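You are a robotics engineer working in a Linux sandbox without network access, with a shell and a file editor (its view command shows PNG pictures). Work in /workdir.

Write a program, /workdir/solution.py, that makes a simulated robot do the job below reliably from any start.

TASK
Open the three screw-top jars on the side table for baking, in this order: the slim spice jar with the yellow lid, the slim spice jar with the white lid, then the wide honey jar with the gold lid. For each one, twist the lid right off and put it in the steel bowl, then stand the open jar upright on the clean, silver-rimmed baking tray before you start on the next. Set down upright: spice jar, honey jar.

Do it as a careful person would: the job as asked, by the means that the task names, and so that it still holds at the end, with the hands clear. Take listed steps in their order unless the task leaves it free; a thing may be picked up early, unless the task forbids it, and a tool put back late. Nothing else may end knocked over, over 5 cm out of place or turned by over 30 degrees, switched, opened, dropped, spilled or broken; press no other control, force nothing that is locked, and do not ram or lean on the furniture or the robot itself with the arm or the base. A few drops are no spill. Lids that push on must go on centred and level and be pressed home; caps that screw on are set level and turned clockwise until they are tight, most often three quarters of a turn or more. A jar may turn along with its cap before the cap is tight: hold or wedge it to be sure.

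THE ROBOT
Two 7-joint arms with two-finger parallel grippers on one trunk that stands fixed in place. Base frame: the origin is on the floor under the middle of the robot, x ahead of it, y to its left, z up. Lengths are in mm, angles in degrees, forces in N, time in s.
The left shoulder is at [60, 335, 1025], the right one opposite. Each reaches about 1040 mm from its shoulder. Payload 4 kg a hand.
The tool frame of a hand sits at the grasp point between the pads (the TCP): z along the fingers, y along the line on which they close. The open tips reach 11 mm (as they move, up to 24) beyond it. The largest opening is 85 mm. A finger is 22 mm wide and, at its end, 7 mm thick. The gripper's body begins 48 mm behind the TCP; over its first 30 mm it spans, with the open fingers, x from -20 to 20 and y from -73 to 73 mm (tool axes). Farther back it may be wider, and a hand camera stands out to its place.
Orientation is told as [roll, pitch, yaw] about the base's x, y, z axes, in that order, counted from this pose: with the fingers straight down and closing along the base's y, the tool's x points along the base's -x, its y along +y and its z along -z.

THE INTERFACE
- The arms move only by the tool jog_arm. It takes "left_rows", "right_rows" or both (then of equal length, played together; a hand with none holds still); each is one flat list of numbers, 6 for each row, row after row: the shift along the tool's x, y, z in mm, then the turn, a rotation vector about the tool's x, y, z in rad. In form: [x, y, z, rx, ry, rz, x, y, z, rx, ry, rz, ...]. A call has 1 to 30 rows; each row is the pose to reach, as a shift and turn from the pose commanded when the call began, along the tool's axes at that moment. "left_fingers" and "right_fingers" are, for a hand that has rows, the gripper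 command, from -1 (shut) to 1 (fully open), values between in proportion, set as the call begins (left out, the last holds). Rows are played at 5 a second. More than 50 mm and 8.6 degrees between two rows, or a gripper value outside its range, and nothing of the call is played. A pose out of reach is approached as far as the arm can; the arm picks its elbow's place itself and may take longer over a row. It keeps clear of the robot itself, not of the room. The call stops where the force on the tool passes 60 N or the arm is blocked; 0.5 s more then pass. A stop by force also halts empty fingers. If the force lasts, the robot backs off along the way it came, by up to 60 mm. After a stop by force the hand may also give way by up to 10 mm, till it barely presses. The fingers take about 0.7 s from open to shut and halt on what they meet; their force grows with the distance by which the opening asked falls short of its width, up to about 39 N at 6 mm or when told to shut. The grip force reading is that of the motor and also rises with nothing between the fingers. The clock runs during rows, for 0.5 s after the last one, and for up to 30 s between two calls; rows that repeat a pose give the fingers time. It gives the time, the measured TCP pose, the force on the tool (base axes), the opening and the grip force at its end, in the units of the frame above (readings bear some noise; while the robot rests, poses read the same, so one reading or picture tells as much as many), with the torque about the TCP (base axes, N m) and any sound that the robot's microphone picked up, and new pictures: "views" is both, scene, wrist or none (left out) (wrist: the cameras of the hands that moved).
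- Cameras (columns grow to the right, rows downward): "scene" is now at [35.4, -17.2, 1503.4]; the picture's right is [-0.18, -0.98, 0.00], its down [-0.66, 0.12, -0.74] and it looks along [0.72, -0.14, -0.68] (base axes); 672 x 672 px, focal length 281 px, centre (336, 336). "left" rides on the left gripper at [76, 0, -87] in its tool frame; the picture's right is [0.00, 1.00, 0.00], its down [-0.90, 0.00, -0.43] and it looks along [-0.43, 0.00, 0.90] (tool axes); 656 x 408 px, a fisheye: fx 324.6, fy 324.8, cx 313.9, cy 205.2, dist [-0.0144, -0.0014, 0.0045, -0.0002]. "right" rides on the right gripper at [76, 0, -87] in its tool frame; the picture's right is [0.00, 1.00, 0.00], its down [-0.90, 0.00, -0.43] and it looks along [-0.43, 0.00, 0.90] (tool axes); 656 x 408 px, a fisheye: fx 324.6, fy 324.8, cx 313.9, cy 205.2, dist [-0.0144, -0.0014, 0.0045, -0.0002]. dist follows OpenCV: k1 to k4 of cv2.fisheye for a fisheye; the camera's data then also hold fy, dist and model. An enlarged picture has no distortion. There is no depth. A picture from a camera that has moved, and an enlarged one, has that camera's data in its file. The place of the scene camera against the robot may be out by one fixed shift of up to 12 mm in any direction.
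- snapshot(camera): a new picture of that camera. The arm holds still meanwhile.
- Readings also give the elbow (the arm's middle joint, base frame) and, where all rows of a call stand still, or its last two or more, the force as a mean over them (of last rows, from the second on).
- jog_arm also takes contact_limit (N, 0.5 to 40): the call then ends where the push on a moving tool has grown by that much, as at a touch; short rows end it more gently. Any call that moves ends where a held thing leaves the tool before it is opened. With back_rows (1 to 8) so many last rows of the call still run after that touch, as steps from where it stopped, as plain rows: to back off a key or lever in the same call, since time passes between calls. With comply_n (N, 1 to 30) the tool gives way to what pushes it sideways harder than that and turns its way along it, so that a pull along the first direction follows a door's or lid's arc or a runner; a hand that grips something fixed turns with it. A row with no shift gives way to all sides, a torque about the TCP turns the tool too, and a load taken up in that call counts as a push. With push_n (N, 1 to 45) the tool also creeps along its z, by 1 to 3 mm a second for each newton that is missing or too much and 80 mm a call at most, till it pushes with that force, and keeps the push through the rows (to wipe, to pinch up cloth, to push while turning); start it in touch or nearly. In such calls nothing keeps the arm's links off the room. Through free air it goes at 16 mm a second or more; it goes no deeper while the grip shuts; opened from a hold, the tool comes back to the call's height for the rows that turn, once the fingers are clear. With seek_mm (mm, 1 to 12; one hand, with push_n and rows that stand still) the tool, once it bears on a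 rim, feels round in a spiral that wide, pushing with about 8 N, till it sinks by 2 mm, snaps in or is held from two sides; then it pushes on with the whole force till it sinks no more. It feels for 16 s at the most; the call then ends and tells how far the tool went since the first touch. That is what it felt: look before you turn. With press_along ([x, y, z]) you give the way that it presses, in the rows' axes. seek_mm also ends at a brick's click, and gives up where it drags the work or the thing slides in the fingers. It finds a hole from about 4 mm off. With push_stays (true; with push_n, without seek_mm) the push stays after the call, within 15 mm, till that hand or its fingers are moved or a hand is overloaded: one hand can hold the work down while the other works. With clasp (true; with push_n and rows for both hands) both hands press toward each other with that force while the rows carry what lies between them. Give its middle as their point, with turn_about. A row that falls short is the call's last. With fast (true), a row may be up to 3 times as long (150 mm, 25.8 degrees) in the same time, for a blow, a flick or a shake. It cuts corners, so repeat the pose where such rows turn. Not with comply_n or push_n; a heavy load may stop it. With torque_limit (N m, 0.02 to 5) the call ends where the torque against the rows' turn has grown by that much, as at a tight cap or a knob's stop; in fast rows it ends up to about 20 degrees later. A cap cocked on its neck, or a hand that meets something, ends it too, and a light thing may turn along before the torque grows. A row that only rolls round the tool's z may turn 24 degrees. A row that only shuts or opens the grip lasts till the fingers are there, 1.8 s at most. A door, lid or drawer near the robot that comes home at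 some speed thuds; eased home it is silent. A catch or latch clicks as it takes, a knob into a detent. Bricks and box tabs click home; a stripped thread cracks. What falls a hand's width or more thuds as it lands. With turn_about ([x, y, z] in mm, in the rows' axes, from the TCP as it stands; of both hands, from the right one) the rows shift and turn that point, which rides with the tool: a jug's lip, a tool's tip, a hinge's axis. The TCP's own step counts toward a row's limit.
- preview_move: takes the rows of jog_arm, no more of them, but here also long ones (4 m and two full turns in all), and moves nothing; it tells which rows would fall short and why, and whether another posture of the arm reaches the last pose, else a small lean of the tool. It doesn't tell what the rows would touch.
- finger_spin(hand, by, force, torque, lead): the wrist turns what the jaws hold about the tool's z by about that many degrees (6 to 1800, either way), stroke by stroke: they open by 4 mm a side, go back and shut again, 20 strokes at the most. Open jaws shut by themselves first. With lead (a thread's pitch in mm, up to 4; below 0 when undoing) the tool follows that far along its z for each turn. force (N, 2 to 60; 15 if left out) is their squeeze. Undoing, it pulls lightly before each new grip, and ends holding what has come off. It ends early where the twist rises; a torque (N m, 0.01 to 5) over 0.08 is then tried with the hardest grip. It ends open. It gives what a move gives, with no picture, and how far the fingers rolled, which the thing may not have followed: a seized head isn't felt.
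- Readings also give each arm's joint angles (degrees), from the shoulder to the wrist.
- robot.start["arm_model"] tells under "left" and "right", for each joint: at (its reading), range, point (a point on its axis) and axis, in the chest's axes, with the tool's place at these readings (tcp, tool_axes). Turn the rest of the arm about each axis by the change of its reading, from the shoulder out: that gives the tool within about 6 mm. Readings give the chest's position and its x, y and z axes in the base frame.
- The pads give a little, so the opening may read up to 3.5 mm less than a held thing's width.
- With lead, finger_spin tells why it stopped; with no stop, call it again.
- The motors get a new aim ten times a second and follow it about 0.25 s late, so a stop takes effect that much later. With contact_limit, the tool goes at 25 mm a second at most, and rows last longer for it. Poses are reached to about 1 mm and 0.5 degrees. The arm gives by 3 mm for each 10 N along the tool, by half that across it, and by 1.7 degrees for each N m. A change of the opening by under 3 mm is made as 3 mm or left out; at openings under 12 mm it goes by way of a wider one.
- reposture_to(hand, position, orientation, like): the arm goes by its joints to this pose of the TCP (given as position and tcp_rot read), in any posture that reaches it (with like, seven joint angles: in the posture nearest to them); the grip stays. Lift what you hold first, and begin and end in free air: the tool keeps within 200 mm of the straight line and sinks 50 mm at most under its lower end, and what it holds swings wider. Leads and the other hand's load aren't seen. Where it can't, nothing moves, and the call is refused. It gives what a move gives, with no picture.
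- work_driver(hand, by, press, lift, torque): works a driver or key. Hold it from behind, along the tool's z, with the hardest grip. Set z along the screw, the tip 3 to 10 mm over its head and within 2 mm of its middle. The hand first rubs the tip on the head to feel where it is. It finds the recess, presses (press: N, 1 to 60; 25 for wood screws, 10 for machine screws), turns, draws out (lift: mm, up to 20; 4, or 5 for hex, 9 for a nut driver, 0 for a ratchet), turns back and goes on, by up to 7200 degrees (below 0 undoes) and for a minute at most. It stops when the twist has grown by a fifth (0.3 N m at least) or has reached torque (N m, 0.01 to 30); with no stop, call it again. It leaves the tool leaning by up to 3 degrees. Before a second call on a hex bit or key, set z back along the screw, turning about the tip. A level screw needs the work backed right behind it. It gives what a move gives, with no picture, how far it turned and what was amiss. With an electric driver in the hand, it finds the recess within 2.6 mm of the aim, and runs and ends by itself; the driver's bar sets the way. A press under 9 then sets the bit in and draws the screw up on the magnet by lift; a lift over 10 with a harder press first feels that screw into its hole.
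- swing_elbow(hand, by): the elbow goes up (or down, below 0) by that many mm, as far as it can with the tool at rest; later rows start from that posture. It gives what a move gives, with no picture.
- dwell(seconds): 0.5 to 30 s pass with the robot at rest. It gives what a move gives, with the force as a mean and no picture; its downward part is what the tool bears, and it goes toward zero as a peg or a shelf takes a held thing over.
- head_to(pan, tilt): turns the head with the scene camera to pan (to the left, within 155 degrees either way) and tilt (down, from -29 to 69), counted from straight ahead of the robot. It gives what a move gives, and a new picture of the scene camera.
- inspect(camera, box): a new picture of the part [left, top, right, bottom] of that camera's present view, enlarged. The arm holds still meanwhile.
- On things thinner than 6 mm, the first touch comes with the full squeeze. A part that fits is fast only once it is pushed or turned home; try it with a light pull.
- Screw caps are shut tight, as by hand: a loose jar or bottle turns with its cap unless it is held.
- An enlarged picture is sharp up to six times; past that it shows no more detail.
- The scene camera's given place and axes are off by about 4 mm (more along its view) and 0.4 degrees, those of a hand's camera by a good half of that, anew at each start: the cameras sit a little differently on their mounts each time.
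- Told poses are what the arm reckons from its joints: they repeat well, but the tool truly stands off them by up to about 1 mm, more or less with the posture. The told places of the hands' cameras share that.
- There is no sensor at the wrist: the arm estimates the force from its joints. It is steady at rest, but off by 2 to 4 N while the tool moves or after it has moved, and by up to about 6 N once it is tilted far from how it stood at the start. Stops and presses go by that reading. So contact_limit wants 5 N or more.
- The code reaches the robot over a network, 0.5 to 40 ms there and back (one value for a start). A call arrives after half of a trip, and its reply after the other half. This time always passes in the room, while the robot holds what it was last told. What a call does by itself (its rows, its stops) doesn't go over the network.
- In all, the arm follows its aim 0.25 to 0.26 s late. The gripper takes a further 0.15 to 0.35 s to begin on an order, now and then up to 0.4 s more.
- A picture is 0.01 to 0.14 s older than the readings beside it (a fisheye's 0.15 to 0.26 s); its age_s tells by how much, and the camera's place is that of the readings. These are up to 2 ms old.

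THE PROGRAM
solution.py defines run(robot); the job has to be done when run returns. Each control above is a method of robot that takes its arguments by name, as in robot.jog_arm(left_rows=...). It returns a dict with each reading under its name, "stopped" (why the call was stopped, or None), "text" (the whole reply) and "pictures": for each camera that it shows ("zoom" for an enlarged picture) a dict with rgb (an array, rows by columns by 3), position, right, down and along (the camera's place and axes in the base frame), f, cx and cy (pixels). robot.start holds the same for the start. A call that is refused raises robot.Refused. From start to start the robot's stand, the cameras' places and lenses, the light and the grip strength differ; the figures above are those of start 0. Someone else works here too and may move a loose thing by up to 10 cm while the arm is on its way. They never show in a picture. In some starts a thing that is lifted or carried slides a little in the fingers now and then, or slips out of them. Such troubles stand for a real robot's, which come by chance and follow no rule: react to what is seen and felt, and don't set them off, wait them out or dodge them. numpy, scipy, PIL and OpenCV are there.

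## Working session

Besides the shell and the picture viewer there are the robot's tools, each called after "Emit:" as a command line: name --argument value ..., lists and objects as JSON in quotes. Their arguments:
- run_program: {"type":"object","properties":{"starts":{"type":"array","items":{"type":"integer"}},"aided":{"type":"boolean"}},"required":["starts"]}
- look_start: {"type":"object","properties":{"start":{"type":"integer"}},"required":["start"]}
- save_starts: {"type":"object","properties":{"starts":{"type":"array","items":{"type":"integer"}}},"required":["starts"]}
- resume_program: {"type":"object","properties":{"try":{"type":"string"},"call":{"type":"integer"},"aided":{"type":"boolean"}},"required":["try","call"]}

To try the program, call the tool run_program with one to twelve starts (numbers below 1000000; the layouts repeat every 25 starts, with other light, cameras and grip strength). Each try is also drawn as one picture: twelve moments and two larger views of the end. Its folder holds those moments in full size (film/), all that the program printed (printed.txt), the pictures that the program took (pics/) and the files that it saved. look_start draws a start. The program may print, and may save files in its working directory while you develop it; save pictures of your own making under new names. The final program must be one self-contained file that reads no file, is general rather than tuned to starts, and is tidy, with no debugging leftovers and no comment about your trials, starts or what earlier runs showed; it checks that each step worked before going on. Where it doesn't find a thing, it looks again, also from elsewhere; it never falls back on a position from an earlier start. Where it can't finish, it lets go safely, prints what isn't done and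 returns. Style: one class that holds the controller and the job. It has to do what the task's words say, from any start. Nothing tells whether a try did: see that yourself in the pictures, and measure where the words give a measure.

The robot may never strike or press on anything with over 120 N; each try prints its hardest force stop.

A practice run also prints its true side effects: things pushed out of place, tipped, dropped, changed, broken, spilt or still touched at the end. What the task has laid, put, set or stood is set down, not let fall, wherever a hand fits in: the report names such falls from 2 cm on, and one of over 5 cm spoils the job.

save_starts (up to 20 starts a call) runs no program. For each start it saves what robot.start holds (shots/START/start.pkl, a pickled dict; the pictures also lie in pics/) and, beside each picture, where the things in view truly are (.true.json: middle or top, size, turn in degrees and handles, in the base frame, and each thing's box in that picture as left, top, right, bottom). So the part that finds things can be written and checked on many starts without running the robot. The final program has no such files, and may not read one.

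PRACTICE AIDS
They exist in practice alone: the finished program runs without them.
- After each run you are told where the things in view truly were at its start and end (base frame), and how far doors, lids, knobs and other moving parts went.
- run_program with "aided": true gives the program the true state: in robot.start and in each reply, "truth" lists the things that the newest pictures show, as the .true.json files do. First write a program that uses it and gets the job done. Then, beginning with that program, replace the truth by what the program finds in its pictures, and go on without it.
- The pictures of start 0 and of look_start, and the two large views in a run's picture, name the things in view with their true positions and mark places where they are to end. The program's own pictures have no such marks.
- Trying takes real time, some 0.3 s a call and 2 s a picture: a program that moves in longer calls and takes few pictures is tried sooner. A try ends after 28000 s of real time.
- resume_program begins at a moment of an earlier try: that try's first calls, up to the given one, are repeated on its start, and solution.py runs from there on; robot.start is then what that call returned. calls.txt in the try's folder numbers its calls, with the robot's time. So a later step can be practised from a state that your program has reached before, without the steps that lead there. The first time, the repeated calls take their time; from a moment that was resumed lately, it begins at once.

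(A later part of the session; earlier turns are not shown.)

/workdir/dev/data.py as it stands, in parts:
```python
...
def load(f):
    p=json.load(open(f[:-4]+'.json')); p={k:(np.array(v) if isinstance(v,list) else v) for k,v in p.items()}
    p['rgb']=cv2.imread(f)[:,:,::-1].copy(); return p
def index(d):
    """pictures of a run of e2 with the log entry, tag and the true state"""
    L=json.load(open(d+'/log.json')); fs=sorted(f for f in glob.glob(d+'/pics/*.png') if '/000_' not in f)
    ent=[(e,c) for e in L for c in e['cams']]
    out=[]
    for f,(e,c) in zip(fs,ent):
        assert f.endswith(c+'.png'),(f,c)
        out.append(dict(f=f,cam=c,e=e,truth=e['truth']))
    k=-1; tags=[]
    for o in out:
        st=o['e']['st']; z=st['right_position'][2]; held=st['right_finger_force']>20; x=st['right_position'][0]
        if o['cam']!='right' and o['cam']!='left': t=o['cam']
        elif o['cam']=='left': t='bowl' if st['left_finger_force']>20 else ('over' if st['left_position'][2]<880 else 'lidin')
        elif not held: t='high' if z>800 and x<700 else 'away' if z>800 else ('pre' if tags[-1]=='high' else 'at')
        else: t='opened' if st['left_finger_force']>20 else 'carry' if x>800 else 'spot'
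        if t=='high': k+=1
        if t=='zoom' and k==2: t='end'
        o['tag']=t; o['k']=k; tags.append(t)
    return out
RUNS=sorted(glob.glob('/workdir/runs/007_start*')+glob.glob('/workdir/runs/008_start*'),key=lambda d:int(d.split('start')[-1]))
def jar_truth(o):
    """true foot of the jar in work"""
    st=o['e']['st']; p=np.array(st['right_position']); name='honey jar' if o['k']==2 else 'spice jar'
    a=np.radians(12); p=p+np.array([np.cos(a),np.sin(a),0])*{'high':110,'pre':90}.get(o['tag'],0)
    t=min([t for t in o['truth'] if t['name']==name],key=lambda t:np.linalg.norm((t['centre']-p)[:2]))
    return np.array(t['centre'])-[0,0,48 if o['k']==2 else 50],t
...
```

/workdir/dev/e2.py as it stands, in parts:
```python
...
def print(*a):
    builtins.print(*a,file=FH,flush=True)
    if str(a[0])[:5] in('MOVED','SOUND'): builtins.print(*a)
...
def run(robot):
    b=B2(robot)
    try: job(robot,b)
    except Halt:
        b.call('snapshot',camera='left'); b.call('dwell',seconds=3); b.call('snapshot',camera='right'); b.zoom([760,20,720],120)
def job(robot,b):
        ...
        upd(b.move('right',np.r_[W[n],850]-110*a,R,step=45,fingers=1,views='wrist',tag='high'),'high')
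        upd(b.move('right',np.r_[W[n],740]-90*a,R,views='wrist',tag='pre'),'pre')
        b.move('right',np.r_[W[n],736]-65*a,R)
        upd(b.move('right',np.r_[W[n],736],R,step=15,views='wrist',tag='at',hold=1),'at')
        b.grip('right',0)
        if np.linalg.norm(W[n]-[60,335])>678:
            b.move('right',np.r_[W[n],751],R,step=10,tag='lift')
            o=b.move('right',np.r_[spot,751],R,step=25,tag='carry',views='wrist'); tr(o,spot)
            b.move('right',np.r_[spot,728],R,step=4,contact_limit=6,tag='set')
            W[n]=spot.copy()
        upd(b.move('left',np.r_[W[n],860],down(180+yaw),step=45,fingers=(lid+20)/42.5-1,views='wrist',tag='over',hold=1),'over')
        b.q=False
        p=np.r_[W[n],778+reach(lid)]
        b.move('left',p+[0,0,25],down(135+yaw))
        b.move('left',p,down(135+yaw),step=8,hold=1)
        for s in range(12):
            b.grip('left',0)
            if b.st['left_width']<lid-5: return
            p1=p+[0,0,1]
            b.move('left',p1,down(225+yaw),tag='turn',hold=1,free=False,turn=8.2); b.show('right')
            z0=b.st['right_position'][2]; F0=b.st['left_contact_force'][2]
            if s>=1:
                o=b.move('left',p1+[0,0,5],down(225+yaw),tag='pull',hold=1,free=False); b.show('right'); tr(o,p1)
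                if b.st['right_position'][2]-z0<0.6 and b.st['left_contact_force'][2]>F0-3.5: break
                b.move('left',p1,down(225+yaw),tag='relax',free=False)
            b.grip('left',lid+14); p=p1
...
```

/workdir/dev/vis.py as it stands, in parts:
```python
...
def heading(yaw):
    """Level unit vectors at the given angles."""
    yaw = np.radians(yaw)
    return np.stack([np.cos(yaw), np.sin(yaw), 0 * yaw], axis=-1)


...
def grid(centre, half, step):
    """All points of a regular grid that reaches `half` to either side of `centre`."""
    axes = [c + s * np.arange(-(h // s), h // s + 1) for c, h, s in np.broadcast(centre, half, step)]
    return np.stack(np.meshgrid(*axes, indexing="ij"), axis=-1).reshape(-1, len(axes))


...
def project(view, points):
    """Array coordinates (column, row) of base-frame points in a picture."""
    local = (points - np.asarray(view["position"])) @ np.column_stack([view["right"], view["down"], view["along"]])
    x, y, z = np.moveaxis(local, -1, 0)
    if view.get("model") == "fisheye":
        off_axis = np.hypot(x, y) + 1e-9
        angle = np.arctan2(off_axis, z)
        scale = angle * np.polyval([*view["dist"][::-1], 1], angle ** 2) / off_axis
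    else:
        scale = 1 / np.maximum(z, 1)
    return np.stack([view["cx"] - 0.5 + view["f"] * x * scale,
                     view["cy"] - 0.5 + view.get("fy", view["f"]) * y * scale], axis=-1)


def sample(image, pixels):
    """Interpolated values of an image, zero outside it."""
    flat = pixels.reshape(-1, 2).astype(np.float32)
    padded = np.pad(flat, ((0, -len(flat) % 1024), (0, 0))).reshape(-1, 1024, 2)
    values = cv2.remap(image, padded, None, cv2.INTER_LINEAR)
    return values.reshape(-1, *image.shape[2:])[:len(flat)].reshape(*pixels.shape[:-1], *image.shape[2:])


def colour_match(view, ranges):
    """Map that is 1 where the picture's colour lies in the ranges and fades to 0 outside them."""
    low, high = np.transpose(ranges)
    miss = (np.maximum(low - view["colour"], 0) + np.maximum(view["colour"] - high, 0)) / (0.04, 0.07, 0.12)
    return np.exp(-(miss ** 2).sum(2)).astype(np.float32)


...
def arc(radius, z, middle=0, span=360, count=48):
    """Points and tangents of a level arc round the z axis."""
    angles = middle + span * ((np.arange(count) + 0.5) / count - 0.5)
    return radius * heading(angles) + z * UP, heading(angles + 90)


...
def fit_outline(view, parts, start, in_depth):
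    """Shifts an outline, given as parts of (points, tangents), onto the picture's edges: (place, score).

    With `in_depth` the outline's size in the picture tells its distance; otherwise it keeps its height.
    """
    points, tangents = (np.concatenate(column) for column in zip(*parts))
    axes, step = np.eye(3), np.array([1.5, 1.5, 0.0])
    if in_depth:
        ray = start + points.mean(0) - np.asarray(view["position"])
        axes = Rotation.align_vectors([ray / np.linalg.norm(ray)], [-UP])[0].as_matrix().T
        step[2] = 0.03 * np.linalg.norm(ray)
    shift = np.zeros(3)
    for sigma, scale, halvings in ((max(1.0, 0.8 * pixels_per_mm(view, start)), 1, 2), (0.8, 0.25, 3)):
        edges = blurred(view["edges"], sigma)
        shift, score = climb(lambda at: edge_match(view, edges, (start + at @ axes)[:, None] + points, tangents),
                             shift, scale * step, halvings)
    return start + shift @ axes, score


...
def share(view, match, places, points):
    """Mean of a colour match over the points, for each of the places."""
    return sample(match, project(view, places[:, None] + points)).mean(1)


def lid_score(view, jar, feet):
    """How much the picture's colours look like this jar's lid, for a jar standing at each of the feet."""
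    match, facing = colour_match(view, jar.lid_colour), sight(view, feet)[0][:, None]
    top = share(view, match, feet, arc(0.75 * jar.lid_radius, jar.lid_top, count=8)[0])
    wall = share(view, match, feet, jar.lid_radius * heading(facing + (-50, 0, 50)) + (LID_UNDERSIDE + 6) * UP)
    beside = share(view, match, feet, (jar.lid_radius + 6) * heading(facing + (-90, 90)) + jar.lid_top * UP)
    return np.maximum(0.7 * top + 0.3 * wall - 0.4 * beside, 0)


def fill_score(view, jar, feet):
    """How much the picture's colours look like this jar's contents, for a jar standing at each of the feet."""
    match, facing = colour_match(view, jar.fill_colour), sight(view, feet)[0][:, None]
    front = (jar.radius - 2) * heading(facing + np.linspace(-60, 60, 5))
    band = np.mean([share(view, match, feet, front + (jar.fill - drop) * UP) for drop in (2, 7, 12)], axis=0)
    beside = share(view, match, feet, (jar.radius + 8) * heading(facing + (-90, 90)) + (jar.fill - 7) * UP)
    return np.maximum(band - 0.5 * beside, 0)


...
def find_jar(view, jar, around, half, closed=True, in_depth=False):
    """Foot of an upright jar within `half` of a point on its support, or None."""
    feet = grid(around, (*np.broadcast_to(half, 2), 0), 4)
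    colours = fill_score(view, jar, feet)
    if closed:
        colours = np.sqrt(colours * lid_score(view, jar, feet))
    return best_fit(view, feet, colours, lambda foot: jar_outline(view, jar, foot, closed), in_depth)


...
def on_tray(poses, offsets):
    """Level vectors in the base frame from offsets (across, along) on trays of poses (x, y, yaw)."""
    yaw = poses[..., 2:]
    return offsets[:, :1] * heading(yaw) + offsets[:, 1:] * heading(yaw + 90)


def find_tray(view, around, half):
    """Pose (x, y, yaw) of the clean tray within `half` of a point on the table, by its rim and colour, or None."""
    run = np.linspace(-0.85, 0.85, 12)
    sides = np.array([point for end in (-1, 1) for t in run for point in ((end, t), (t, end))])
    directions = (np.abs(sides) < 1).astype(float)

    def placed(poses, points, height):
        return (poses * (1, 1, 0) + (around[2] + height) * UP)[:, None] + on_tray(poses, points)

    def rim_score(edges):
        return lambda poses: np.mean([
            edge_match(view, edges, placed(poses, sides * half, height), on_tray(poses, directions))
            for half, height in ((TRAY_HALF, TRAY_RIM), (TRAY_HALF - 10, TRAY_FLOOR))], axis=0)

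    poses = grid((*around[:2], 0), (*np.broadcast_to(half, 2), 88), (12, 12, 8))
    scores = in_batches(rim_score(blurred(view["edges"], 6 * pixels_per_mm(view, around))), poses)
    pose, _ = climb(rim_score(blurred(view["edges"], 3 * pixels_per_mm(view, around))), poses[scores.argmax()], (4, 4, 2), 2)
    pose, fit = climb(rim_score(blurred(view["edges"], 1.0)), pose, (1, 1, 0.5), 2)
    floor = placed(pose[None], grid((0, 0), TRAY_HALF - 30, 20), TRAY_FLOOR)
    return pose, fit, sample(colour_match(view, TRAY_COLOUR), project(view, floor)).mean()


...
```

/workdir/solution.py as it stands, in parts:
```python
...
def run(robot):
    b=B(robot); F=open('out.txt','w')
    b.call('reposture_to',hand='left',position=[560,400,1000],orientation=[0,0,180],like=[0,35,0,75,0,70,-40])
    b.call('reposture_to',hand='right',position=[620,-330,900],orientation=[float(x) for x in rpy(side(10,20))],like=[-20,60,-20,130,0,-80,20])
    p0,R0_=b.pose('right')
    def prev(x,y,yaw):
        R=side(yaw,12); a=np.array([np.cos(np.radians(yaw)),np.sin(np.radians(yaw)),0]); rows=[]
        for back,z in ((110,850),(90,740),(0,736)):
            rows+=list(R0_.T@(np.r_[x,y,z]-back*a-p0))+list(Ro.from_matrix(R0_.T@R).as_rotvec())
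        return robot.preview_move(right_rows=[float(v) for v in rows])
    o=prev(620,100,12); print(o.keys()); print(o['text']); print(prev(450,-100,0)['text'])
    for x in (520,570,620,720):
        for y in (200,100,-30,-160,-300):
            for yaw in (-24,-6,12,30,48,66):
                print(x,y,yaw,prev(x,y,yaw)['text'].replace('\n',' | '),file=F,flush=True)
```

```bash
cd /workdir; cat > dev/main.py <<'E'
"""Opens three screw-top jars, puts their lids in the steel bowl and stands the jars on the clean tray.

The right hand holds each jar from the side while the left twists its lid off from above. Things are found by
laying their known shapes and colours over the camera pictures; heights are confirmed by touch.
"""
from collections import namedtuple
from itertools import product

import cv2
import numpy as np
from scipy.spatial.transform import Rotation

# Sizes are in mm, heights counted from what a thing stands on. Colours are ranges of log(red / green),
# log(green / blue) and log(green), counted from the picture's own grey.
Jar = namedtuple("Jar", "name radius height fill lid_radius lid_top lid_colour fill_colour bowl_place tray_place")
JARS = (
    Jar("spice jar with the yellow lid", 21.5, 100, 75, 19.5, 103,
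        lid_colour=((0.09, 0.26), (0.8, 1.6), (-0.4, 0.5)), fill_colour=((0.22, 0.45), (0.12, 0.38), (-0.9, -0.35)),
        bowl_place=(-21.5, -12, 180), tray_place=(-25, 100)),
    Jar("spice jar with the white lid", 21.5, 100, 75, 19.5, 103,
        lid_colour=((-0.02, 0.06), (0.04, 0.13), (0.1, 0.6)), fill_colour=((0.25, 0.42), (0.5, 1.1), (-0.65, -0.1)),
        bowl_place=(21.5, -12, 180), tray_place=(-25, 5)),
    Jar("honey jar", 35.0, 96, 63, 30.0, 99,
        lid_colour=((0.12, 0.23), (0.5, 0.76), (-1.2, 0.2)), fill_colour=((0.2, 0.75), (0.0, 0.15), (-1.5, -0.55)),
        bowl_place=(0, 32, 90), tray_place=(-25, -95)),
)
LID_UNDERSIDE = 85
BOWL_RADIUS, BOWL_HEIGHT, BOWL_FLOOR = 82.5, 61, 7
TRAY_HALF, TRAY_RIM, TRAY_FLOOR = np.array([132.0, 191.0]), 18, 4
TRAY_COLOUR = ((0.0, 0.07), (0.02, 0.12), (-0.4, 0.05))

SHOULDER = {"left": np.array([60.0, 335.0, 1025.0]), "right": np.array([60.0, -335.0, 1025.0])}
WRIST_BEHIND_TCP, WRIST_RANGE = 309, (255, 722)
TWIST_RANGE = 680        # level distance from the left shoulder within which that hand works well from above
GRIP_HEIGHT, GRIP_TILT, GRIP_YAW = 46, 12, 12
APPROACH = ((20, 200), (110, 160), (90, 50), (65, GRIP_HEIGHT), (0, GRIP_HEIGHT))  # (before the jar, height)
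LID_TRAVEL_HEIGHT = 175
TOUCH = 6                # N
MAX_SLIDE = 10           # a jar that has sunk further in the fingers is put down and taken anew
ATTEMPTS = 5

UP = np.array([0.0, 0.0, 1.0])
FINGERS_DOWN = np.diag([-1.0, 1.0, -1.0])


# ---------------------------------------------------------------------------------------------------- geometry

def heading(yaw):
    """Level unit vectors at the given angles."""
    yaw = np.radians(yaw)
    return np.stack([np.cos(yaw), np.sin(yaw), 0 * yaw], axis=-1)


def distance(a, b):
    """Level distance between points."""
    return np.linalg.norm(np.asarray(a)[..., :2] - np.asarray(b)[..., :2], axis=-1)


def turned(points, yaw):
    """Points (n, 3) turned about the vertical by each of the angles (...): (..., n, 3)."""
    yaw = np.asarray(yaw, float)[..., None]
    return points[:, :1] * heading(yaw) + points[:, 1:2] * heading(yaw + 90) + points[:, 2:] * UP


def grid(centre, half, step):
    """All points of a regular grid that reaches `half` to either side of `centre`."""
    axes = [c + s * np.arange(-(h // s), h // s + 1) for c, h, s in np.broadcast(centre, half, step)]
    return np.stack(np.meshgrid(*axes, indexing="ij"), axis=-1).reshape(-1, len(axes))


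def tool_axes(roll_pitch_yaw):
    return Rotation.from_euler("xyz", roll_pitch_yaw, degrees=True).as_matrix() @ FINGERS_DOWN


def hand_angles(hand, yaw):
    """Working orientations: the left points down, the right points along `yaw`; at 0 the camera is ahead or on top."""
    return [0, 0, 180 + yaw] if hand == "left" else [0, 90 - GRIP_TILT, 180 + yaw]


def tip_length(opening):
    """How far the fingertips reach beyond the TCP; they swing forward as they close."""
    return np.sqrt(57.15 ** 2 - (opening / 2 - 4.9) ** 2) - 32


def hand_spheres(opening):
    """Spheres (x, y, z, radius) in the tool frame that cover a gripper, its camera and its wrist."""
    fingers = [(0, side * (opening / 2 + out), z, radius) for side in (-1, 1)
               for out, z, radius in ((2, 12, 10), (5, -8, 12), (15, -35, 16))]
    body = [(0, 0, -z, radius) for z, radius in ((85, 38), (125, 42), (170, 46), (220, 46), (270, 50), (320, 55))]
    return np.array(fingers + body + [(76, 0, -105, 28)], float)


# ------------------------------------------------------------------------------------------------------ vision

def develop(picture):
    """Adds a white-balanced colour map and a map of edge directions (as doubled angles) to a picture."""
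    logs = np.log(cv2.GaussianBlur(picture["rgb"].astype(np.float32), (0, 0), 0.8) + 12)
    colour = np.dstack([logs[..., 0] - logs[..., 1], logs[..., 1] - logs[..., 2], logs[..., 1]])
    grey = np.median(colour[logs[..., 1] >= np.percentile(logs[..., 1], 90) - 0.9], axis=0)
    dx, dy = cv2.Scharr(logs, -1, 1, 0) / 32, cv2.Scharr(logs, -1, 0, 1) / 32
    xx, yy, xy = (dx * dx).sum(2), (dy * dy).sum(2), (dx * dy).sum(2)
    edges = np.dstack([yy - xx, -2 * xy]) / (xx + yy + 0.001 + 4 * np.median(xx + yy))[..., None]
    return dict(picture, position=np.array(picture["position"], float), colour=colour - grey, edges=edges)


def project(view, points):
    """Array coordinates (column, row) of base-frame points in a picture."""
    local = (points - view["position"]) @ np.column_stack([view["right"], view["down"], view["along"]])
    x, y, z = np.moveaxis(local, -1, 0)
    if view.get("model") == "fisheye":
        off_axis = np.hypot(x, y) + 1e-9
        angle = np.arctan2(off_axis, z)
        scale = angle * np.polyval([*view["dist"][::-1], 1], angle ** 2) / off_axis
    else:
        scale = 1 / np.maximum(z, 1)
    return np.stack([view["cx"] - 0.5 + view["f"] * x * scale,
                     view["cy"] - 0.5 + view.get("fy", view["f"]) * y * scale], axis=-1)


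def sample(image, pixels):
    """Interpolated values of an image, zero outside it."""
    flat = pixels.reshape(-1, 2).astype(np.float32)
    padded = np.pad(flat, ((0, -len(flat) % 1024), (0, 0))).reshape(-1, 1024, 2)
    values = cv2.remap(image, padded, None, cv2.INTER_LINEAR)
    return values.reshape(-1, *image.shape[2:])[:len(flat)].reshape(*pixels.shape[:-1], *image.shape[2:])


def pixels_per_mm(view, point):
    return view["f"] / np.linalg.norm(point - view["position"])


def sight(view, place):
    """Bearing of the camera from a place."""
    towards = view["position"] - place
    return np.degrees(np.arctan2(towards[..., 1], towards[..., 0]))


def colour_match(view, ranges):
    """Map that is 1 where the picture's colour lies in the ranges and fades to 0 outside them."""
    low, high = np.transpose(ranges)
    miss = (np.maximum(low - view["colour"], 0) + np.maximum(view["colour"] - high, 0)) / (0.04, 0.07, 0.12)
    return np.exp(-(miss ** 2).sum(2)).astype(np.float32)


def share(view, match, places, points):
    """Mean of a colour match over the points, for each of the places."""
    return sample(match, project(view, places[:, None] + points)).mean(1)


def edge_matcher(view, near, tolerance):
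    """Function that tells, from -1 to 1, how well edges run along outlines given as points and tangents."""
    edges = cv2.GaussianBlur(view["edges"], (0, 0), max(0.8, tolerance * pixels_per_mm(view, near)))

    def match(points, tangents):
        pixels = project(view, points)
        u, v = np.moveaxis(project(view, points + tangents) - pixels, -1, 0)
        wanted = np.stack([u * u - v * v, 2 * u * v], axis=-1) / (u * u + v * v + 1e-12)[..., None]
        return (sample(edges, pixels) * wanted).sum(-1).mean(-1)

    return match


def best_of(score, candidates):
    """The candidate with the highest value of a vectorised score."""
    batches = np.array_split(candidates, len(candidates) // 5000 + 1)
    return candidates[np.concatenate([score(batch) for batch in batches]).argmax()]


def climb(score, start, step, halvings):
    """Local maximum of a vectorised score, by ever finer grids: (place, score). A step of 0 fixes that value."""
    best, step = np.array(start, float), np.array(step, float)
    stencil = np.array(list(product(*[(0, -1, 1, -2, 2, -3, 3) if s else (0,) for s in step])))
    for _ in range(halvings):
        for _ in range(4):
            scores = score(best + stencil * step)
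            move = stencil[scores.argmax()]
            best = best + move * step
            if np.abs(move).max() < 3:
                break
        step = step / 2
    return best, scores.max()


def arc(radius, z, middle=0, span=360, count=48):
    """Points and tangents of a level arc round the z axis."""
    angles = middle + span * ((np.arange(count) + 0.5) / count - 0.5)
    return radius * heading(angles) + z * UP, heading(angles + 90)


def flanks(view, foot, radius, low, high, count):
    """Points and tangents of the two sides of an upright cylinder, as the camera sees them."""
    angle = np.degrees(np.arccos(radius / max(distance(view["position"], foot), radius)))
    sides = radius * heading(sight(view, foot) + np.array([-angle, angle]))
    points = (sides[:, None] + np.linspace(low, high, count)[:, None] * UP).reshape(-1, 3)
    return points, np.broadcast_to(UP, points.shape)


def lid_outline(view, jar, foot):
    facing = sight(view, foot)
    return [arc(0.955 * jar.lid_radius, jar.lid_top, facing + 180, 170, 24),
            arc(jar.lid_radius, LID_UNDERSIDE, facing, 150, 20),
            flanks(view, foot, 0.985 * jar.lid_radius, LID_UNDERSIDE + 3, jar.lid_top - 3, 6)]


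def jar_outline(view, jar, foot, closed):
    body = [flanks(view, foot, jar.radius - 0.4, 10, jar.fill, 10),
            arc(jar.radius - 0.5, 1.5, sight(view, foot), 120, 10)]
    return body + (lid_outline(view, jar, foot) if closed else [arc(jar.lid_radius - 3, jar.height, count=30)])


def fit_outline(view, parts, start, in_depth):
    """Shifts an outline, given as parts of (points, tangents), onto the picture's edges: (place, score).

    With `in_depth` the outline's size in the picture tells its distance; otherwise it keeps its height.
    """
    points, tangents = (np.concatenate(column) for column in zip(*parts))
    axes, step = np.eye(3), np.array([1.5, 1.5, 0.0])
    if in_depth:
        ray = start + points.mean(0) - view["position"]
        along, across = ray / np.linalg.norm(ray), heading(sight(view, start) + 90)
        axes, step[2] = np.array([across, np.cross(along, across), along]), 0.03 * np.linalg.norm(ray)
    shift = np.zeros(3)
    for tolerance, scale, halvings in ((0.8, 1, 2), (0, 0.25, 3)):
        match = edge_matcher(view, start, tolerance)
        shift, score = climb(lambda at: match((start + at @ axes)[:, None] + points, tangents),
                             shift, scale * step, halvings)
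    return start + shift @ axes, score


def lid_likeness(view, jar, feet):
    """How much the picture's colours look like this jar's lid, for a jar standing at each of the feet."""
    match, facing = colour_match(view, jar.lid_colour), sight(view, feet)[:, None]
    top = share(view, match, feet, arc(0.75 * jar.lid_radius, jar.lid_top, count=8)[0])
    wall = share(view, match, feet, jar.lid_radius * heading(facing + (-50, 0, 50)) + (LID_UNDERSIDE + 6) * UP)
    beside = share(view, match, feet, (jar.lid_radius + 6) * heading(facing + (-90, 90)) + jar.lid_top * UP)
    return np.maximum(0.7 * top + 0.3 * wall - 0.4 * beside, 0)


def fill_likeness(view, jar, feet):
    """How much the picture's colours look like this jar's contents, for a jar standing at each of the feet."""
    match, facing = colour_match(view, jar.fill_colour), sight(view, feet)[:, None]
    front = (jar.radius - 2) * heading(facing + np.linspace(-60, 60, 5))
    band = np.mean([share(view, match, feet, front + (jar.fill - drop) * UP) for drop in (2, 7, 12)], axis=0)
    beside = share(view, match, feet, (jar.radius + 8) * heading(facing + (-90, 90)) + (jar.fill - 7) * UP)
    return np.maximum(band - 0.5 * beside, 0)


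def fit_where_alike(view, feet, likeness, outline, least_fit, in_depth=False):
    """Fits an outline at the few places whose colours match best, and gives the best fit or None."""
    fits, least_likeness = [], max(0.35, 0.7 * likeness.max())
    while len(fits) < 4 and likeness.max() >= least_likeness:
        foot = feet[likeness.argmax()]
        place, fit = fit_outline(view, outline(foot), foot, in_depth)
        fits.append((place, fit, likeness.max()))
        likeness = np.where(distance(feet, foot) < 13, 0, likeness)
    fits = [(place, fit * np.sqrt(alike)) for place, fit, alike in fits if fit >= least_fit]
    return max(fits, key=lambda fit: fit[1])[0] if fits else None


def find_jar(view, jar, closed, around, half, in_depth=False):
    """Foot of an upright jar within `half` of a point on its support, or None."""
    feet = grid(around, (half, half, 0), 4)
    likeness = fill_likeness(view, jar, feet)
    if closed:
        likeness = np.sqrt(likeness * lid_likeness(view, jar, feet))
    return fit_where_alike(view, feet, likeness, lambda foot: jar_outline(view, jar, foot, closed),
                           0.4 if closed else 0.3, in_depth)


def find_lid(view, jar, around, half):
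    """Middle of the underside of a level lid within `half` of a point at that height, or None."""
    feet = grid(around - LID_UNDERSIDE * UP, (half, half, 0), 3)
    foot = fit_where_alike(view, feet, lid_likeness(view, jar, feet), lambda at: lid_outline(view, jar, at), 0.45)
    return None if foot is None else foot + LID_UNDERSIDE * UP


def find_bowl(view, around, half, half_height=0):
    """Middle of the bowl's base within `half` of a point, by its rim, or None."""
    points, tangents = arc(BOWL_RADIUS, BOWL_HEIGHT)
    match = edge_matcher(view, around, 2)
    rough = best_of(lambda at: match(at[:, None] + points, tangents), grid(around, (half, half, half_height), (5, 5, 25)))
    place, fit = fit_outline(view, [arc(BOWL_RADIUS, BOWL_HEIGHT, count=120)], rough, in_depth=True)
    if fit < 0.45:
        return None
    if half_height:
        return place
    ray = place + BOWL_HEIGHT * UP - view["position"]
    return place + ray * (around[2] - place[2]) / ray[2]


def find_tray(view, around, half):
    """Pose (x, y, yaw) of the clean tray within `half` of a point on the table, by its edges and colour, or None."""
    square = np.array([(*p, 1) for end in (-1, 1) for t in np.linspace(-0.85, 0.85, 10) for p in ((end, t), (t, end))])
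    outline = np.concatenate([square * (*TRAY_HALF, TRAY_RIM), square * (*TRAY_HALF - 10, TRAY_FLOOR)])
    tangents = np.tile(np.abs(square) < 1, (2, 1)).astype(float)

    def placed(poses, points):
        return (poses * (1, 1, 0) + around[2] * UP)[:, None] + turned(points, poses[:, 2])

    def score(tolerance):
        match = edge_matcher(view, around, tolerance)
        return lambda poses: match(placed(poses, outline), turned(tangents, poses[:, 2]))

    pose = best_of(score(6), grid((*around[:2], 0), (half, half, 88), (14, 14, 8)))
    pose, _ = climb(score(3), pose, (4, 4, 2), 2)
    pose, fit = climb(score(0), pose, (1, 1, 0.5), 2)
    floor = placed(pose[None], grid(TRAY_FLOOR * UP, (*TRAY_HALF - 40, 0), 20))
    clean = sample(colour_match(view, TRAY_COLOUR), project(view, floor)).mean()
    return pose if fit > 0.45 and clean > 0.4 else None


def measure_slide(jar, before, foot_before, after, foot_after):
    """How far a held jar has sunk in the fingers since an earlier picture; infinite where it no longer looks alike.

    The feet are where the jar stood then, and where it would be now had it stayed put in the fingers.
    """
    def skin(view, foot, sunk):
        heights, angles = grid((68, sight(view, foot)), (32, 60), (1.5, 5)).T
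        radii = np.interp(heights, (jar.fill + 3, LID_UNDERSIDE), (jar.radius, jar.lid_radius - 2))
        points = foot + radii[:, None] * heading(angles) + (heights - sunk[:, None])[..., None] * UP
        texture = sample(cv2.GaussianBlur(view["colour"], (0, 0), 3), project(view, points)) * (3, 1.5, 1)
        texture = (texture - texture.mean(1, keepdims=True)).reshape(len(sunk), -1)
        return texture / (np.linalg.norm(texture, axis=1, keepdims=True) + 1e-6)

    slides = np.arange(-8.0, 45.0)
    likeness = skin(after, foot_after, slides) @ skin(before, foot_before, np.zeros(1))[0]
    return slides[likeness.argmax()] if likeness.max() > 0.55 else np.inf


# ----------------------------------------------------------------------------------------------------- the job

class JarOpener:
    """Drives the arms and cameras, keeps track of the things on the table and does the job."""

    def __init__(self, robot):
        self.robot = robot
        self.readings = dict(robot.start)
        self.aim = {hand: self.pose(hand) for hand in SHOULDER}
        self.held = dict.fromkeys(SHOULDER)  # for each hand, the jar whose body or lid it holds
        self.grip_yaw = GRIP_YAW
        self.head_view = None
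        self.left_camera_error = np.zeros(3)  # in the tool frame
        self.table, self.table_felt = None, False
        self.bowl = self.tray = None
        self.jars = {}  # where each jar stands
        self.opened, self.lids_in_bowl, self.on_tray = set(), set(), set()

    def run(self):
        try:
            self.unfold_arms()
            for jar in JARS:
                self.survey()
                self.hold_for_opening(jar)
                self.twist_lid_off(jar)
                self.put_lid_in_bowl(jar)
                self.put_on_tray(jar)
            self.check_result()
        except (RuntimeError, self.robot.Refused) as trouble:
            print(f"Stopped: {trouble}")
            self.let_go()
        steps = ((self.opened, "open the {}"), (self.lids_in_bowl, "put the lid of the {} in the bowl"),
                 (self.on_tray, "stand the {} on the tray"))
        undone = [step.format(jar.name) for jar in JARS for done, step in steps if jar not in done]
        print("Not done: " + "; ".join(undone) if undone else "All jars stand open on the tray, their lids lie in the bowl.")

    # ---- arms

    def call(self, control, **arguments):
        reply = getattr(self.robot, control)(**arguments)
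        self.readings.update(reply)
        return reply

    def pose(self, hand):
        return np.array(self.readings[f"{hand}_position"], float), tool_axes(self.readings[f"{hand}_tcp_rot"])

    def row(self, start, axes, position, target_axes):
        return np.r_[axes.T @ (position - start), Rotation.from_matrix(axes.T @ target_axes).as_rotvec()]

    def move(self, hand, position, yaw=None, step=35, opening=None, touch=None, tied=False):
        """Moves a hand in a straight line, and tells whether it went all the way.

        It may end early at a push of `touch` newtons, or by trouble with what it holds; else that is an error.
        A hand that is `tied` to the other by what both hold goes by its commanded pose, not the measured one.
        """
        for _ in range(4):
            start, axes = self.aim[hand] if tied else self.pose(hand)
            target = np.array(position, float), axes if yaw is None else tool_axes(hand_angles(hand, yaw))
            row = self.row(start, axes, *target)
            count = int(np.ceil(max(np.linalg.norm(row[:3]) / step, np.degrees(np.linalg.norm(row[3:])) / 8.2, 1)))
            parts = np.minimum(np.arange(1, min(count + 1, 30) + 1) / count, 1)
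            arguments = {f"{hand}_rows": np.outer(parts, row).ravel().tolist()}
            if opening is not None:
                arguments[f"{hand}_fingers"] = min(opening / 42.5 - 1, 1)
            if touch:
                arguments["contact_limit"] = touch
            stopped = self.call("jog_arm", **arguments)["stopped"]
            self.aim[hand] = self.pose(hand) if stopped else target
            if stopped and not (touch or self.held[hand]):
                raise RuntimeError(f"the {hand} hand was held up ({stopped})")
            miss = self.row(*self.pose(hand), *target)
            if stopped or tied or (np.linalg.norm(miss[:3]) < 4 and np.linalg.norm(miss[3:]) < 0.04):
                return not stopped
        raise RuntimeError(f"the {hand} hand can't reach {np.round(position)}")

    def shift(self, hand, by, **how):
        return self.move(hand, self.pose(hand)[0] + by, **how)

    def set_fingers(self, hand, opening):
        self.call("jog_arm", **{f"{hand}_rows": [0.0] * 6, f"{hand}_fingers": min(opening / 42.5 - 1, 1)})

    def grips(self, hand, radius):
        """Whether the fingers are shut on something of that radius."""
        return -4.5 < self.readings[f"{hand}_width"] - 2 * radius < 2

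    def can_follow(self, hand, poses):
        """Whether the arm can go through these poses (x, y, z, yaw) from where it is."""
        rows = [self.row(*self.pose(hand), pose[:3], tool_axes(hand_angles(hand, pose[3]))) for pose in poses]
        return "fall short" not in self.robot.preview_move(**{f"{hand}_rows": np.ravel(rows).tolist()})["text"]

    def rest_pose(self, hand):
        """Place and yaw of a hand that is clear of the things and out of the head camera's way."""
        return ([560, 400, 1000], 0) if hand == "left" else ([680, -340, 900], 30)

    def unfold_arms(self):
        """Takes both arms to their rest poses, in postures that leave the wrists room to work."""
        for hand, posture in (("left", [0, 35, 0, 75, 0, 70, -40]), ("right", [-20, 60, -20, 130, 0, -80, 20])):
            position, yaw = self.rest_pose(hand)
            self.call("reposture_to", hand=hand, position=position, orientation=hand_angles(hand, yaw), like=posture)
            self.aim[hand] = self.pose(hand)
            if np.linalg.norm(self.pose(hand)[0] - position) > 20:
                raise RuntimeError(f"the {hand} arm didn't get to its rest pose")

    def rest(self, hand):
        """Takes an empty hand straight up above the things, then to its rest pose."""
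        position = self.pose(hand)[0]
        if position[2] < self.table + 150:
            self.move(hand, self.above(position, 160))
        if hand == "right" and position[0] < self.rest_pose(hand)[0][0] - 40:
            self.shift(hand, 90 * heading(self.grip_yaw) + 30 * UP)
        self.move(hand, *self.rest_pose(hand), step=45)

    # ---- what is where

    def above(self, place, height):
        return np.array([place[0], place[1], self.table + height], float)

    def inside_tray(self, places):
        """How far places lie inside the tray's outer edge; below 0 outside it."""
        offsets = np.asarray(places)[..., :2] - self.tray[:2]
        axes = heading(self.tray[2] + np.array([0, 90]))[:, :2]
        return (TRAY_HALF - np.abs(offsets @ axes.T)).min(-1)

    def ground(self, place):
        """The point at a place on the table, or on the tray where that lies there."""
        return self.above(place, TRAY_FLOOR if self.inside_tray(place) > 0 else 0)

    def look(self, hand):
        view = develop(self.call("snapshot", camera=hand)["pictures"][hand])
        if hand == "left":
            view["position"] -= self.pose(hand)[1] @ self.left_camera_error
        return view

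    def turn_head(self, pan):
        self.head_view = develop(self.call("head_to", pan=pan, tilt=50)["pictures"]["scene"])

    def zoom(self, point, half):
        """Enlarged head-camera picture that reaches `half` mm to either side of a point."""
        size = np.array(self.head_view["rgb"].shape[1::-1])
        reach = min(half * pixels_per_mm(self.head_view, point), size.min() / 2)
        middle = np.clip(project(self.head_view, point), reach, size - reach)
        box = [int(edge) for edge in (*middle - reach, *middle + reach)]
        return develop(self.call("inspect", camera="scene", box=box)["pictures"]["zoom"])

    def search(self, name, find, point, view=None):
        """Finds a thing with the head camera: near a point first, then round about, then with the left camera."""
        found = find(view or self.zoom(point, 320), point)
        for aside in (0, 250, -250):
            if found is None:
                self.turn_head(aside / 12)
                around = point + (0, aside, 0)
                found = find(self.zoom(around, 400), around)
        if found is None and self.table and not self.held["left"]:
            for sideways in (60, -60):
                spot = self.above(point + (-60, sideways, 0), 300)
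                spot[:2] += (SHOULDER["left"] - spot)[:2] * max(0, 1 - 620 / distance(spot, SHOULDER["left"]))
                self.move("left", spot, 0, step=45)
                found = find(self.look("left"), point)
                if found is not None:
                    break
            self.rest("left")
        if found is None:
            raise RuntimeError(f"the {name} is nowhere to be seen")
        return found

    def locate_tray(self, view=None):
        self.tray = self.search("clean tray", lambda v, at: find_tray(v, at, 140), self.above(self.tray, 0), view)

    def survey(self):
        """Finds the bowl, the tray and the jars that aren't in a hand. The bowl's size first tells the table's height."""
        if self.table is None:
            ahead = np.array([760.0, 0.0, 700.0])
            self.turn_head(0)
            view = self.zoom(ahead, 480)
            self.bowl = self.search("bowl", lambda v, at: find_bowl(v, at, 380, 100), ahead, view)
            self.table = self.bowl[2]
            ahead[2] = self.table
            self.tray = self.search("clean tray", lambda v, at: find_tray(v, at, 300), ahead, view)
            for jar in JARS:
                self.jars[jar] = self.search(jar.name, lambda v, at: find_jar(v, jar, True, at, 400), ahead, view)
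            return
        view = self.zoom(self.above(np.mean([p[:2] for p in (self.bowl, self.tray, *self.jars.values())], axis=0), 0), 480)
        self.bowl = self.search("bowl", lambda v, at: find_bowl(v, at, 150), self.above(self.bowl, 0), view)
        self.locate_tray(view)
        for jar in JARS:
            if jar != self.held["right"]:
                self.jars[jar] = self.search(jar.name, lambda v, at: find_jar(v, jar, jar not in self.opened, at, 150),
                                             self.ground(self.jars[jar]), view)

    # ---- planning

    def clearance(self, hand, poses, opening, ignore=None, load=0):
        """Gap between the things on the table and a hand at poses (x, y, z, yaw), with a jar of radius `load` in it."""
        spheres = hand_spheres(opening)
        if load:
            spheres = np.vstack([spheres, (-25, 0, 0, load + 2), (25, 0, 0, load + 2)])
        centres = poses[..., None, :3] + turned(spheres[:, :3] @ tool_axes(hand_angles(hand, 0)).T, poses[..., 3])
        things = [(self.bowl, BOWL_RADIUS + 3, BOWL_HEIGHT)]
        things += [(place, jar.radius, jar.lid_top + 2) for jar, place in self.jars.items() if jar != ignore]
        gaps = [np.hypot(np.maximum(distance(centres, place) - radius, 0), np.maximum(centres[..., 2] - self.table - top, 0))
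                for place, radius, top in things]
        return (np.min(gaps, axis=0) - spheres[:, 3]).min(-1)

    def choose_path(self, hand, paths, costs, purpose, **hand_shape):
        """Of paths through poses (x, y, z, yaw), a cheap one that the arm can follow well clear of the things."""
        between = np.linspace(paths[:, :-1], paths[:, 1:], 7, axis=2).reshape(len(paths), -1, 4)
        gaps = np.concatenate([self.clearance(hand, batch, **hand_shape).min(1)
                               for batch in np.array_split(between, len(paths) // 500 + 1)])
        wrists = between[..., :3] - WRIST_BEHIND_TCP * turned(tool_axes(hand_angles(hand, 0)).T[2:], between[..., 3])[..., 0, :]
        stretch = np.linalg.norm(wrists - SHOULDER[hand], axis=-1)[:, 1:]
        usable = (gaps > 0) & (stretch.min(1) > WRIST_RANGE[0]) & (stretch.max(1) < WRIST_RANGE[1])
        ranking = [i for i in np.argsort(costs - 10 * np.minimum(gaps, 22)) if usable[i]]
        for i in ranking[:10] + ranking[10:400:20]:
            if self.can_follow(hand, paths[i]):
                return paths[i]
        raise RuntimeError(f"there is no free way to {purpose}")

    def approach_path(self, jar, yaw):
        foot = self.ground(self.jars[jar])
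        return np.array([(*foot - before * heading(yaw) + height * UP, yaw) for before, height in APPROACH])

    def plan_grasp(self, jar, preferred):
        """Direction from which the right hand can take a jar."""
        yaws = np.arange(-18, 73, 6)
        paths = np.array([self.approach_path(jar, yaw) for yaw in yaws])
        return self.choose_path("right", paths, np.abs(yaws - preferred), f"grip the {jar.name}",
                                opening=2 * jar.radius + 24, ignore=jar)[0, 3]

    def plan_carry(self, jar, goals, costs, purpose):
        """Poses through which the lifted jar gets to one of the goals, with a stop before the tray's rim."""
        start = np.r_[self.pose("right")[0], self.grip_yaw]
        paths, totals = [], []
        for goal, cost in sorted(zip(goals, costs), key=lambda pair: pair[1])[:120]:
            for yaw, (dx, dy) in product((-6, 12, 24, 40, 56), ((0, 0), (0, 70), (0, -70), (70, 0), (-70, 0))):
                end = np.r_[goal[:2], start[2], yaw]
                paths.append((start, (start + end) / 2 + (dx, dy, 0, 0), end))
                totals.append(cost + abs(yaw - GRIP_YAW) + np.hypot(dx, dy) / 2)
        _, via, end = self.choose_path("right", np.array(paths), np.array(totals), purpose,
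                                       opening=2 * jar.radius + 20, ignore=jar, load=jar.radius)
        line = np.vstack([np.linspace(start, via, 25)[1:], np.linspace(via, end, 25)[1:]])
        depth = self.inside_tray(line)
        stops = [np.argmax(depth > -jar.radius - 20) - 1, len(line) - 1]
        if distance(via, (start + end) / 2) > 1:
            stops.append(23)
        return [line[i] for i in sorted(set(stops)) if i > 1]

    def fit_for_twisting(self, jar, places, margin):
        """Whether the left hand reaches a jar at these places, with room for its fingers round the lid."""
        room = [distance(places, place) - other.lid_radius for other, place in self.jars.items() if other != jar]
        return (distance(places, SHOULDER["left"]) < TWIST_RANGE - margin) & (np.min(room, axis=0) > jar.lid_radius + 30 + margin)

    def route_to_work_spot(self, jar):
        """Way to a free spot among the things where the lid can be twisted; empty once the jar is at one."""
        if self.fit_for_twisting(jar, self.jars[jar], 0) and self.grip_yaw <= 42:
            return []
        front = np.median([self.bowl[0]] + [place[0] for other, place in self.jars.items() if other not in self.on_tray])
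        spots = grid((front + 10, self.jars[jar][1]), (45, 400), 15)
        spots = spots[self.fit_for_twisting(jar, spots, 15) & (self.inside_tray(spots) < -jar.radius - 25)]
        if not len(spots):
            raise RuntimeError(f"there is no free spot for opening the {jar.name}")
        return self.plan_carry(jar, spots, distance(spots, self.jars[jar]), f"bring the {jar.name} in reach")

    def route_to_tray(self, jar):
        """Way to a free place on the tray as it lies now; empty once the jar is over one."""
        self.locate_tray()
        if self.inside_tray(self.jars[jar]) > jar.radius + 28:
            return []
        offsets = grid((*jar.tray_place, 0), (150, 300, 0), 15)
        places = self.tray + turned(offsets, self.tray[2])
        inside = self.inside_tray(places) > jar.radius + 38
        return self.plan_carry(jar, places[inside], distance(offsets, jar.tray_place)[inside], f"put the {jar.name} on the tray")

    # ---- jars

    def grasp(self, jar):
        """Takes a jar's body from the side with the right hand."""
        self.grip_yaw = self.plan_grasp(jar, GRIP_YAW)
        for _ in range(ATTEMPTS):
            if self.close_in_on(jar):
                self.set_fingers("right", 0)
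                if self.grips("right", jar.radius):
                    self.held["right"] = jar
                    return
            if self.pose("right")[0][2] < self.table + 100:
                self.withdraw(jar)
            self.rest("right")
            self.survey()
            self.grip_yaw = self.plan_grasp(jar, GRIP_YAW)
        raise RuntimeError(f"the {jar.name} couldn't be gripped")

    def close_in_on(self, jar):
        """Brings the open right hand round a jar, looking on the way. Tells whether the jar stayed as expected."""
        for stage, (step, search, tolerance) in enumerate(((45, 0, 0), (35, 60, 45), (35, 40, 14), (25, 0, 0), (15, 16, 9))):
            *position, yaw = self.approach_path(jar, self.grip_yaw)[stage]
            self.move("right", position, yaw, step, opening=2 * jar.radius + 24)
            if not search:
                continue
            view = self.look("right")
            foot = find_jar(view, jar, jar not in self.opened, self.ground(self.jars[jar]), search, in_depth=True)
            if foot is None or distance(foot, self.jars[jar]) > tolerance:
                return False
            if not self.table_felt:
                self.table = foot[2]
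            self.jars[jar] = foot
            if stage < 3 and not self.way_is_free(jar, view):
                return False
        return self.move("right", self.ground(self.jars[jar]) + GRIP_HEIGHT * UP, self.grip_yaw, step=10)

    def way_is_free(self, jar, view):
        """Notes where a picture shows the other shut jars, and tells whether the rest of the approach still clears them."""
        for other in JARS:
            if other != jar and other not in self.opened:
                foot = find_jar(view, other, True, self.ground(self.jars[other]), 130, in_depth=True)
                if foot is not None:
                    self.jars[other] = foot
        path = self.approach_path(jar, self.grip_yaw)
        return self.clearance("right", np.linspace(path[2], path[-1], 10), 2 * jar.radius + 24, ignore=jar).min() > -2

    def withdraw(self, jar):
        """Opens the right hand and takes it back from a jar and up."""
        self.held["right"] = None
        self.set_fingers("right", 2 * jar.radius + 24)
        self.shift("right", -70 * heading(self.grip_yaw) + 20 * UP, step=20)
        self.shift("right", -30 * heading(self.grip_yaw) + 100 * UP)

    def carry(self, jar, lift, route_on):
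        """Lifts the held jar, follows `route_on(jar)` until that is empty and stands the jar down, still gripped.

        A jar that slides far is stood down early. Tells whether the jar still sits in the fingers as it did.
        """
        before, foot = self.look("right"), self.ground(self.jars[jar])
        position, axes = self.pose("right")
        in_hand = axes.T @ (foot - position)
        route, slide = [np.r_[position + lift * UP, self.grip_yaw]], np.inf
        for leg in range(12):
            *goal, self.grip_yaw = route.pop(0)
            arrived = self.move("right", goal, self.grip_yaw, step=25 if leg else 10)
            position, axes = self.pose("right")
            self.jars[jar] = position + axes @ in_hand
            steady = arrived and self.grips("right", jar.radius)
            slide = measure_slide(jar, before, foot, self.look("right"), self.jars[jar]) if steady else np.inf
            if slide > MAX_SLIDE or not (route := route or route_on(jar)):
                break
        self.stand_down(jar)
        return abs(slide) <= 2

    def stand_down(self, jar):
        """Lowers the right hand until the jar in it stands."""
        self.call("dwell", seconds=0.5)
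        if self.readings["right_width"] < jar.lid_radius:
            return
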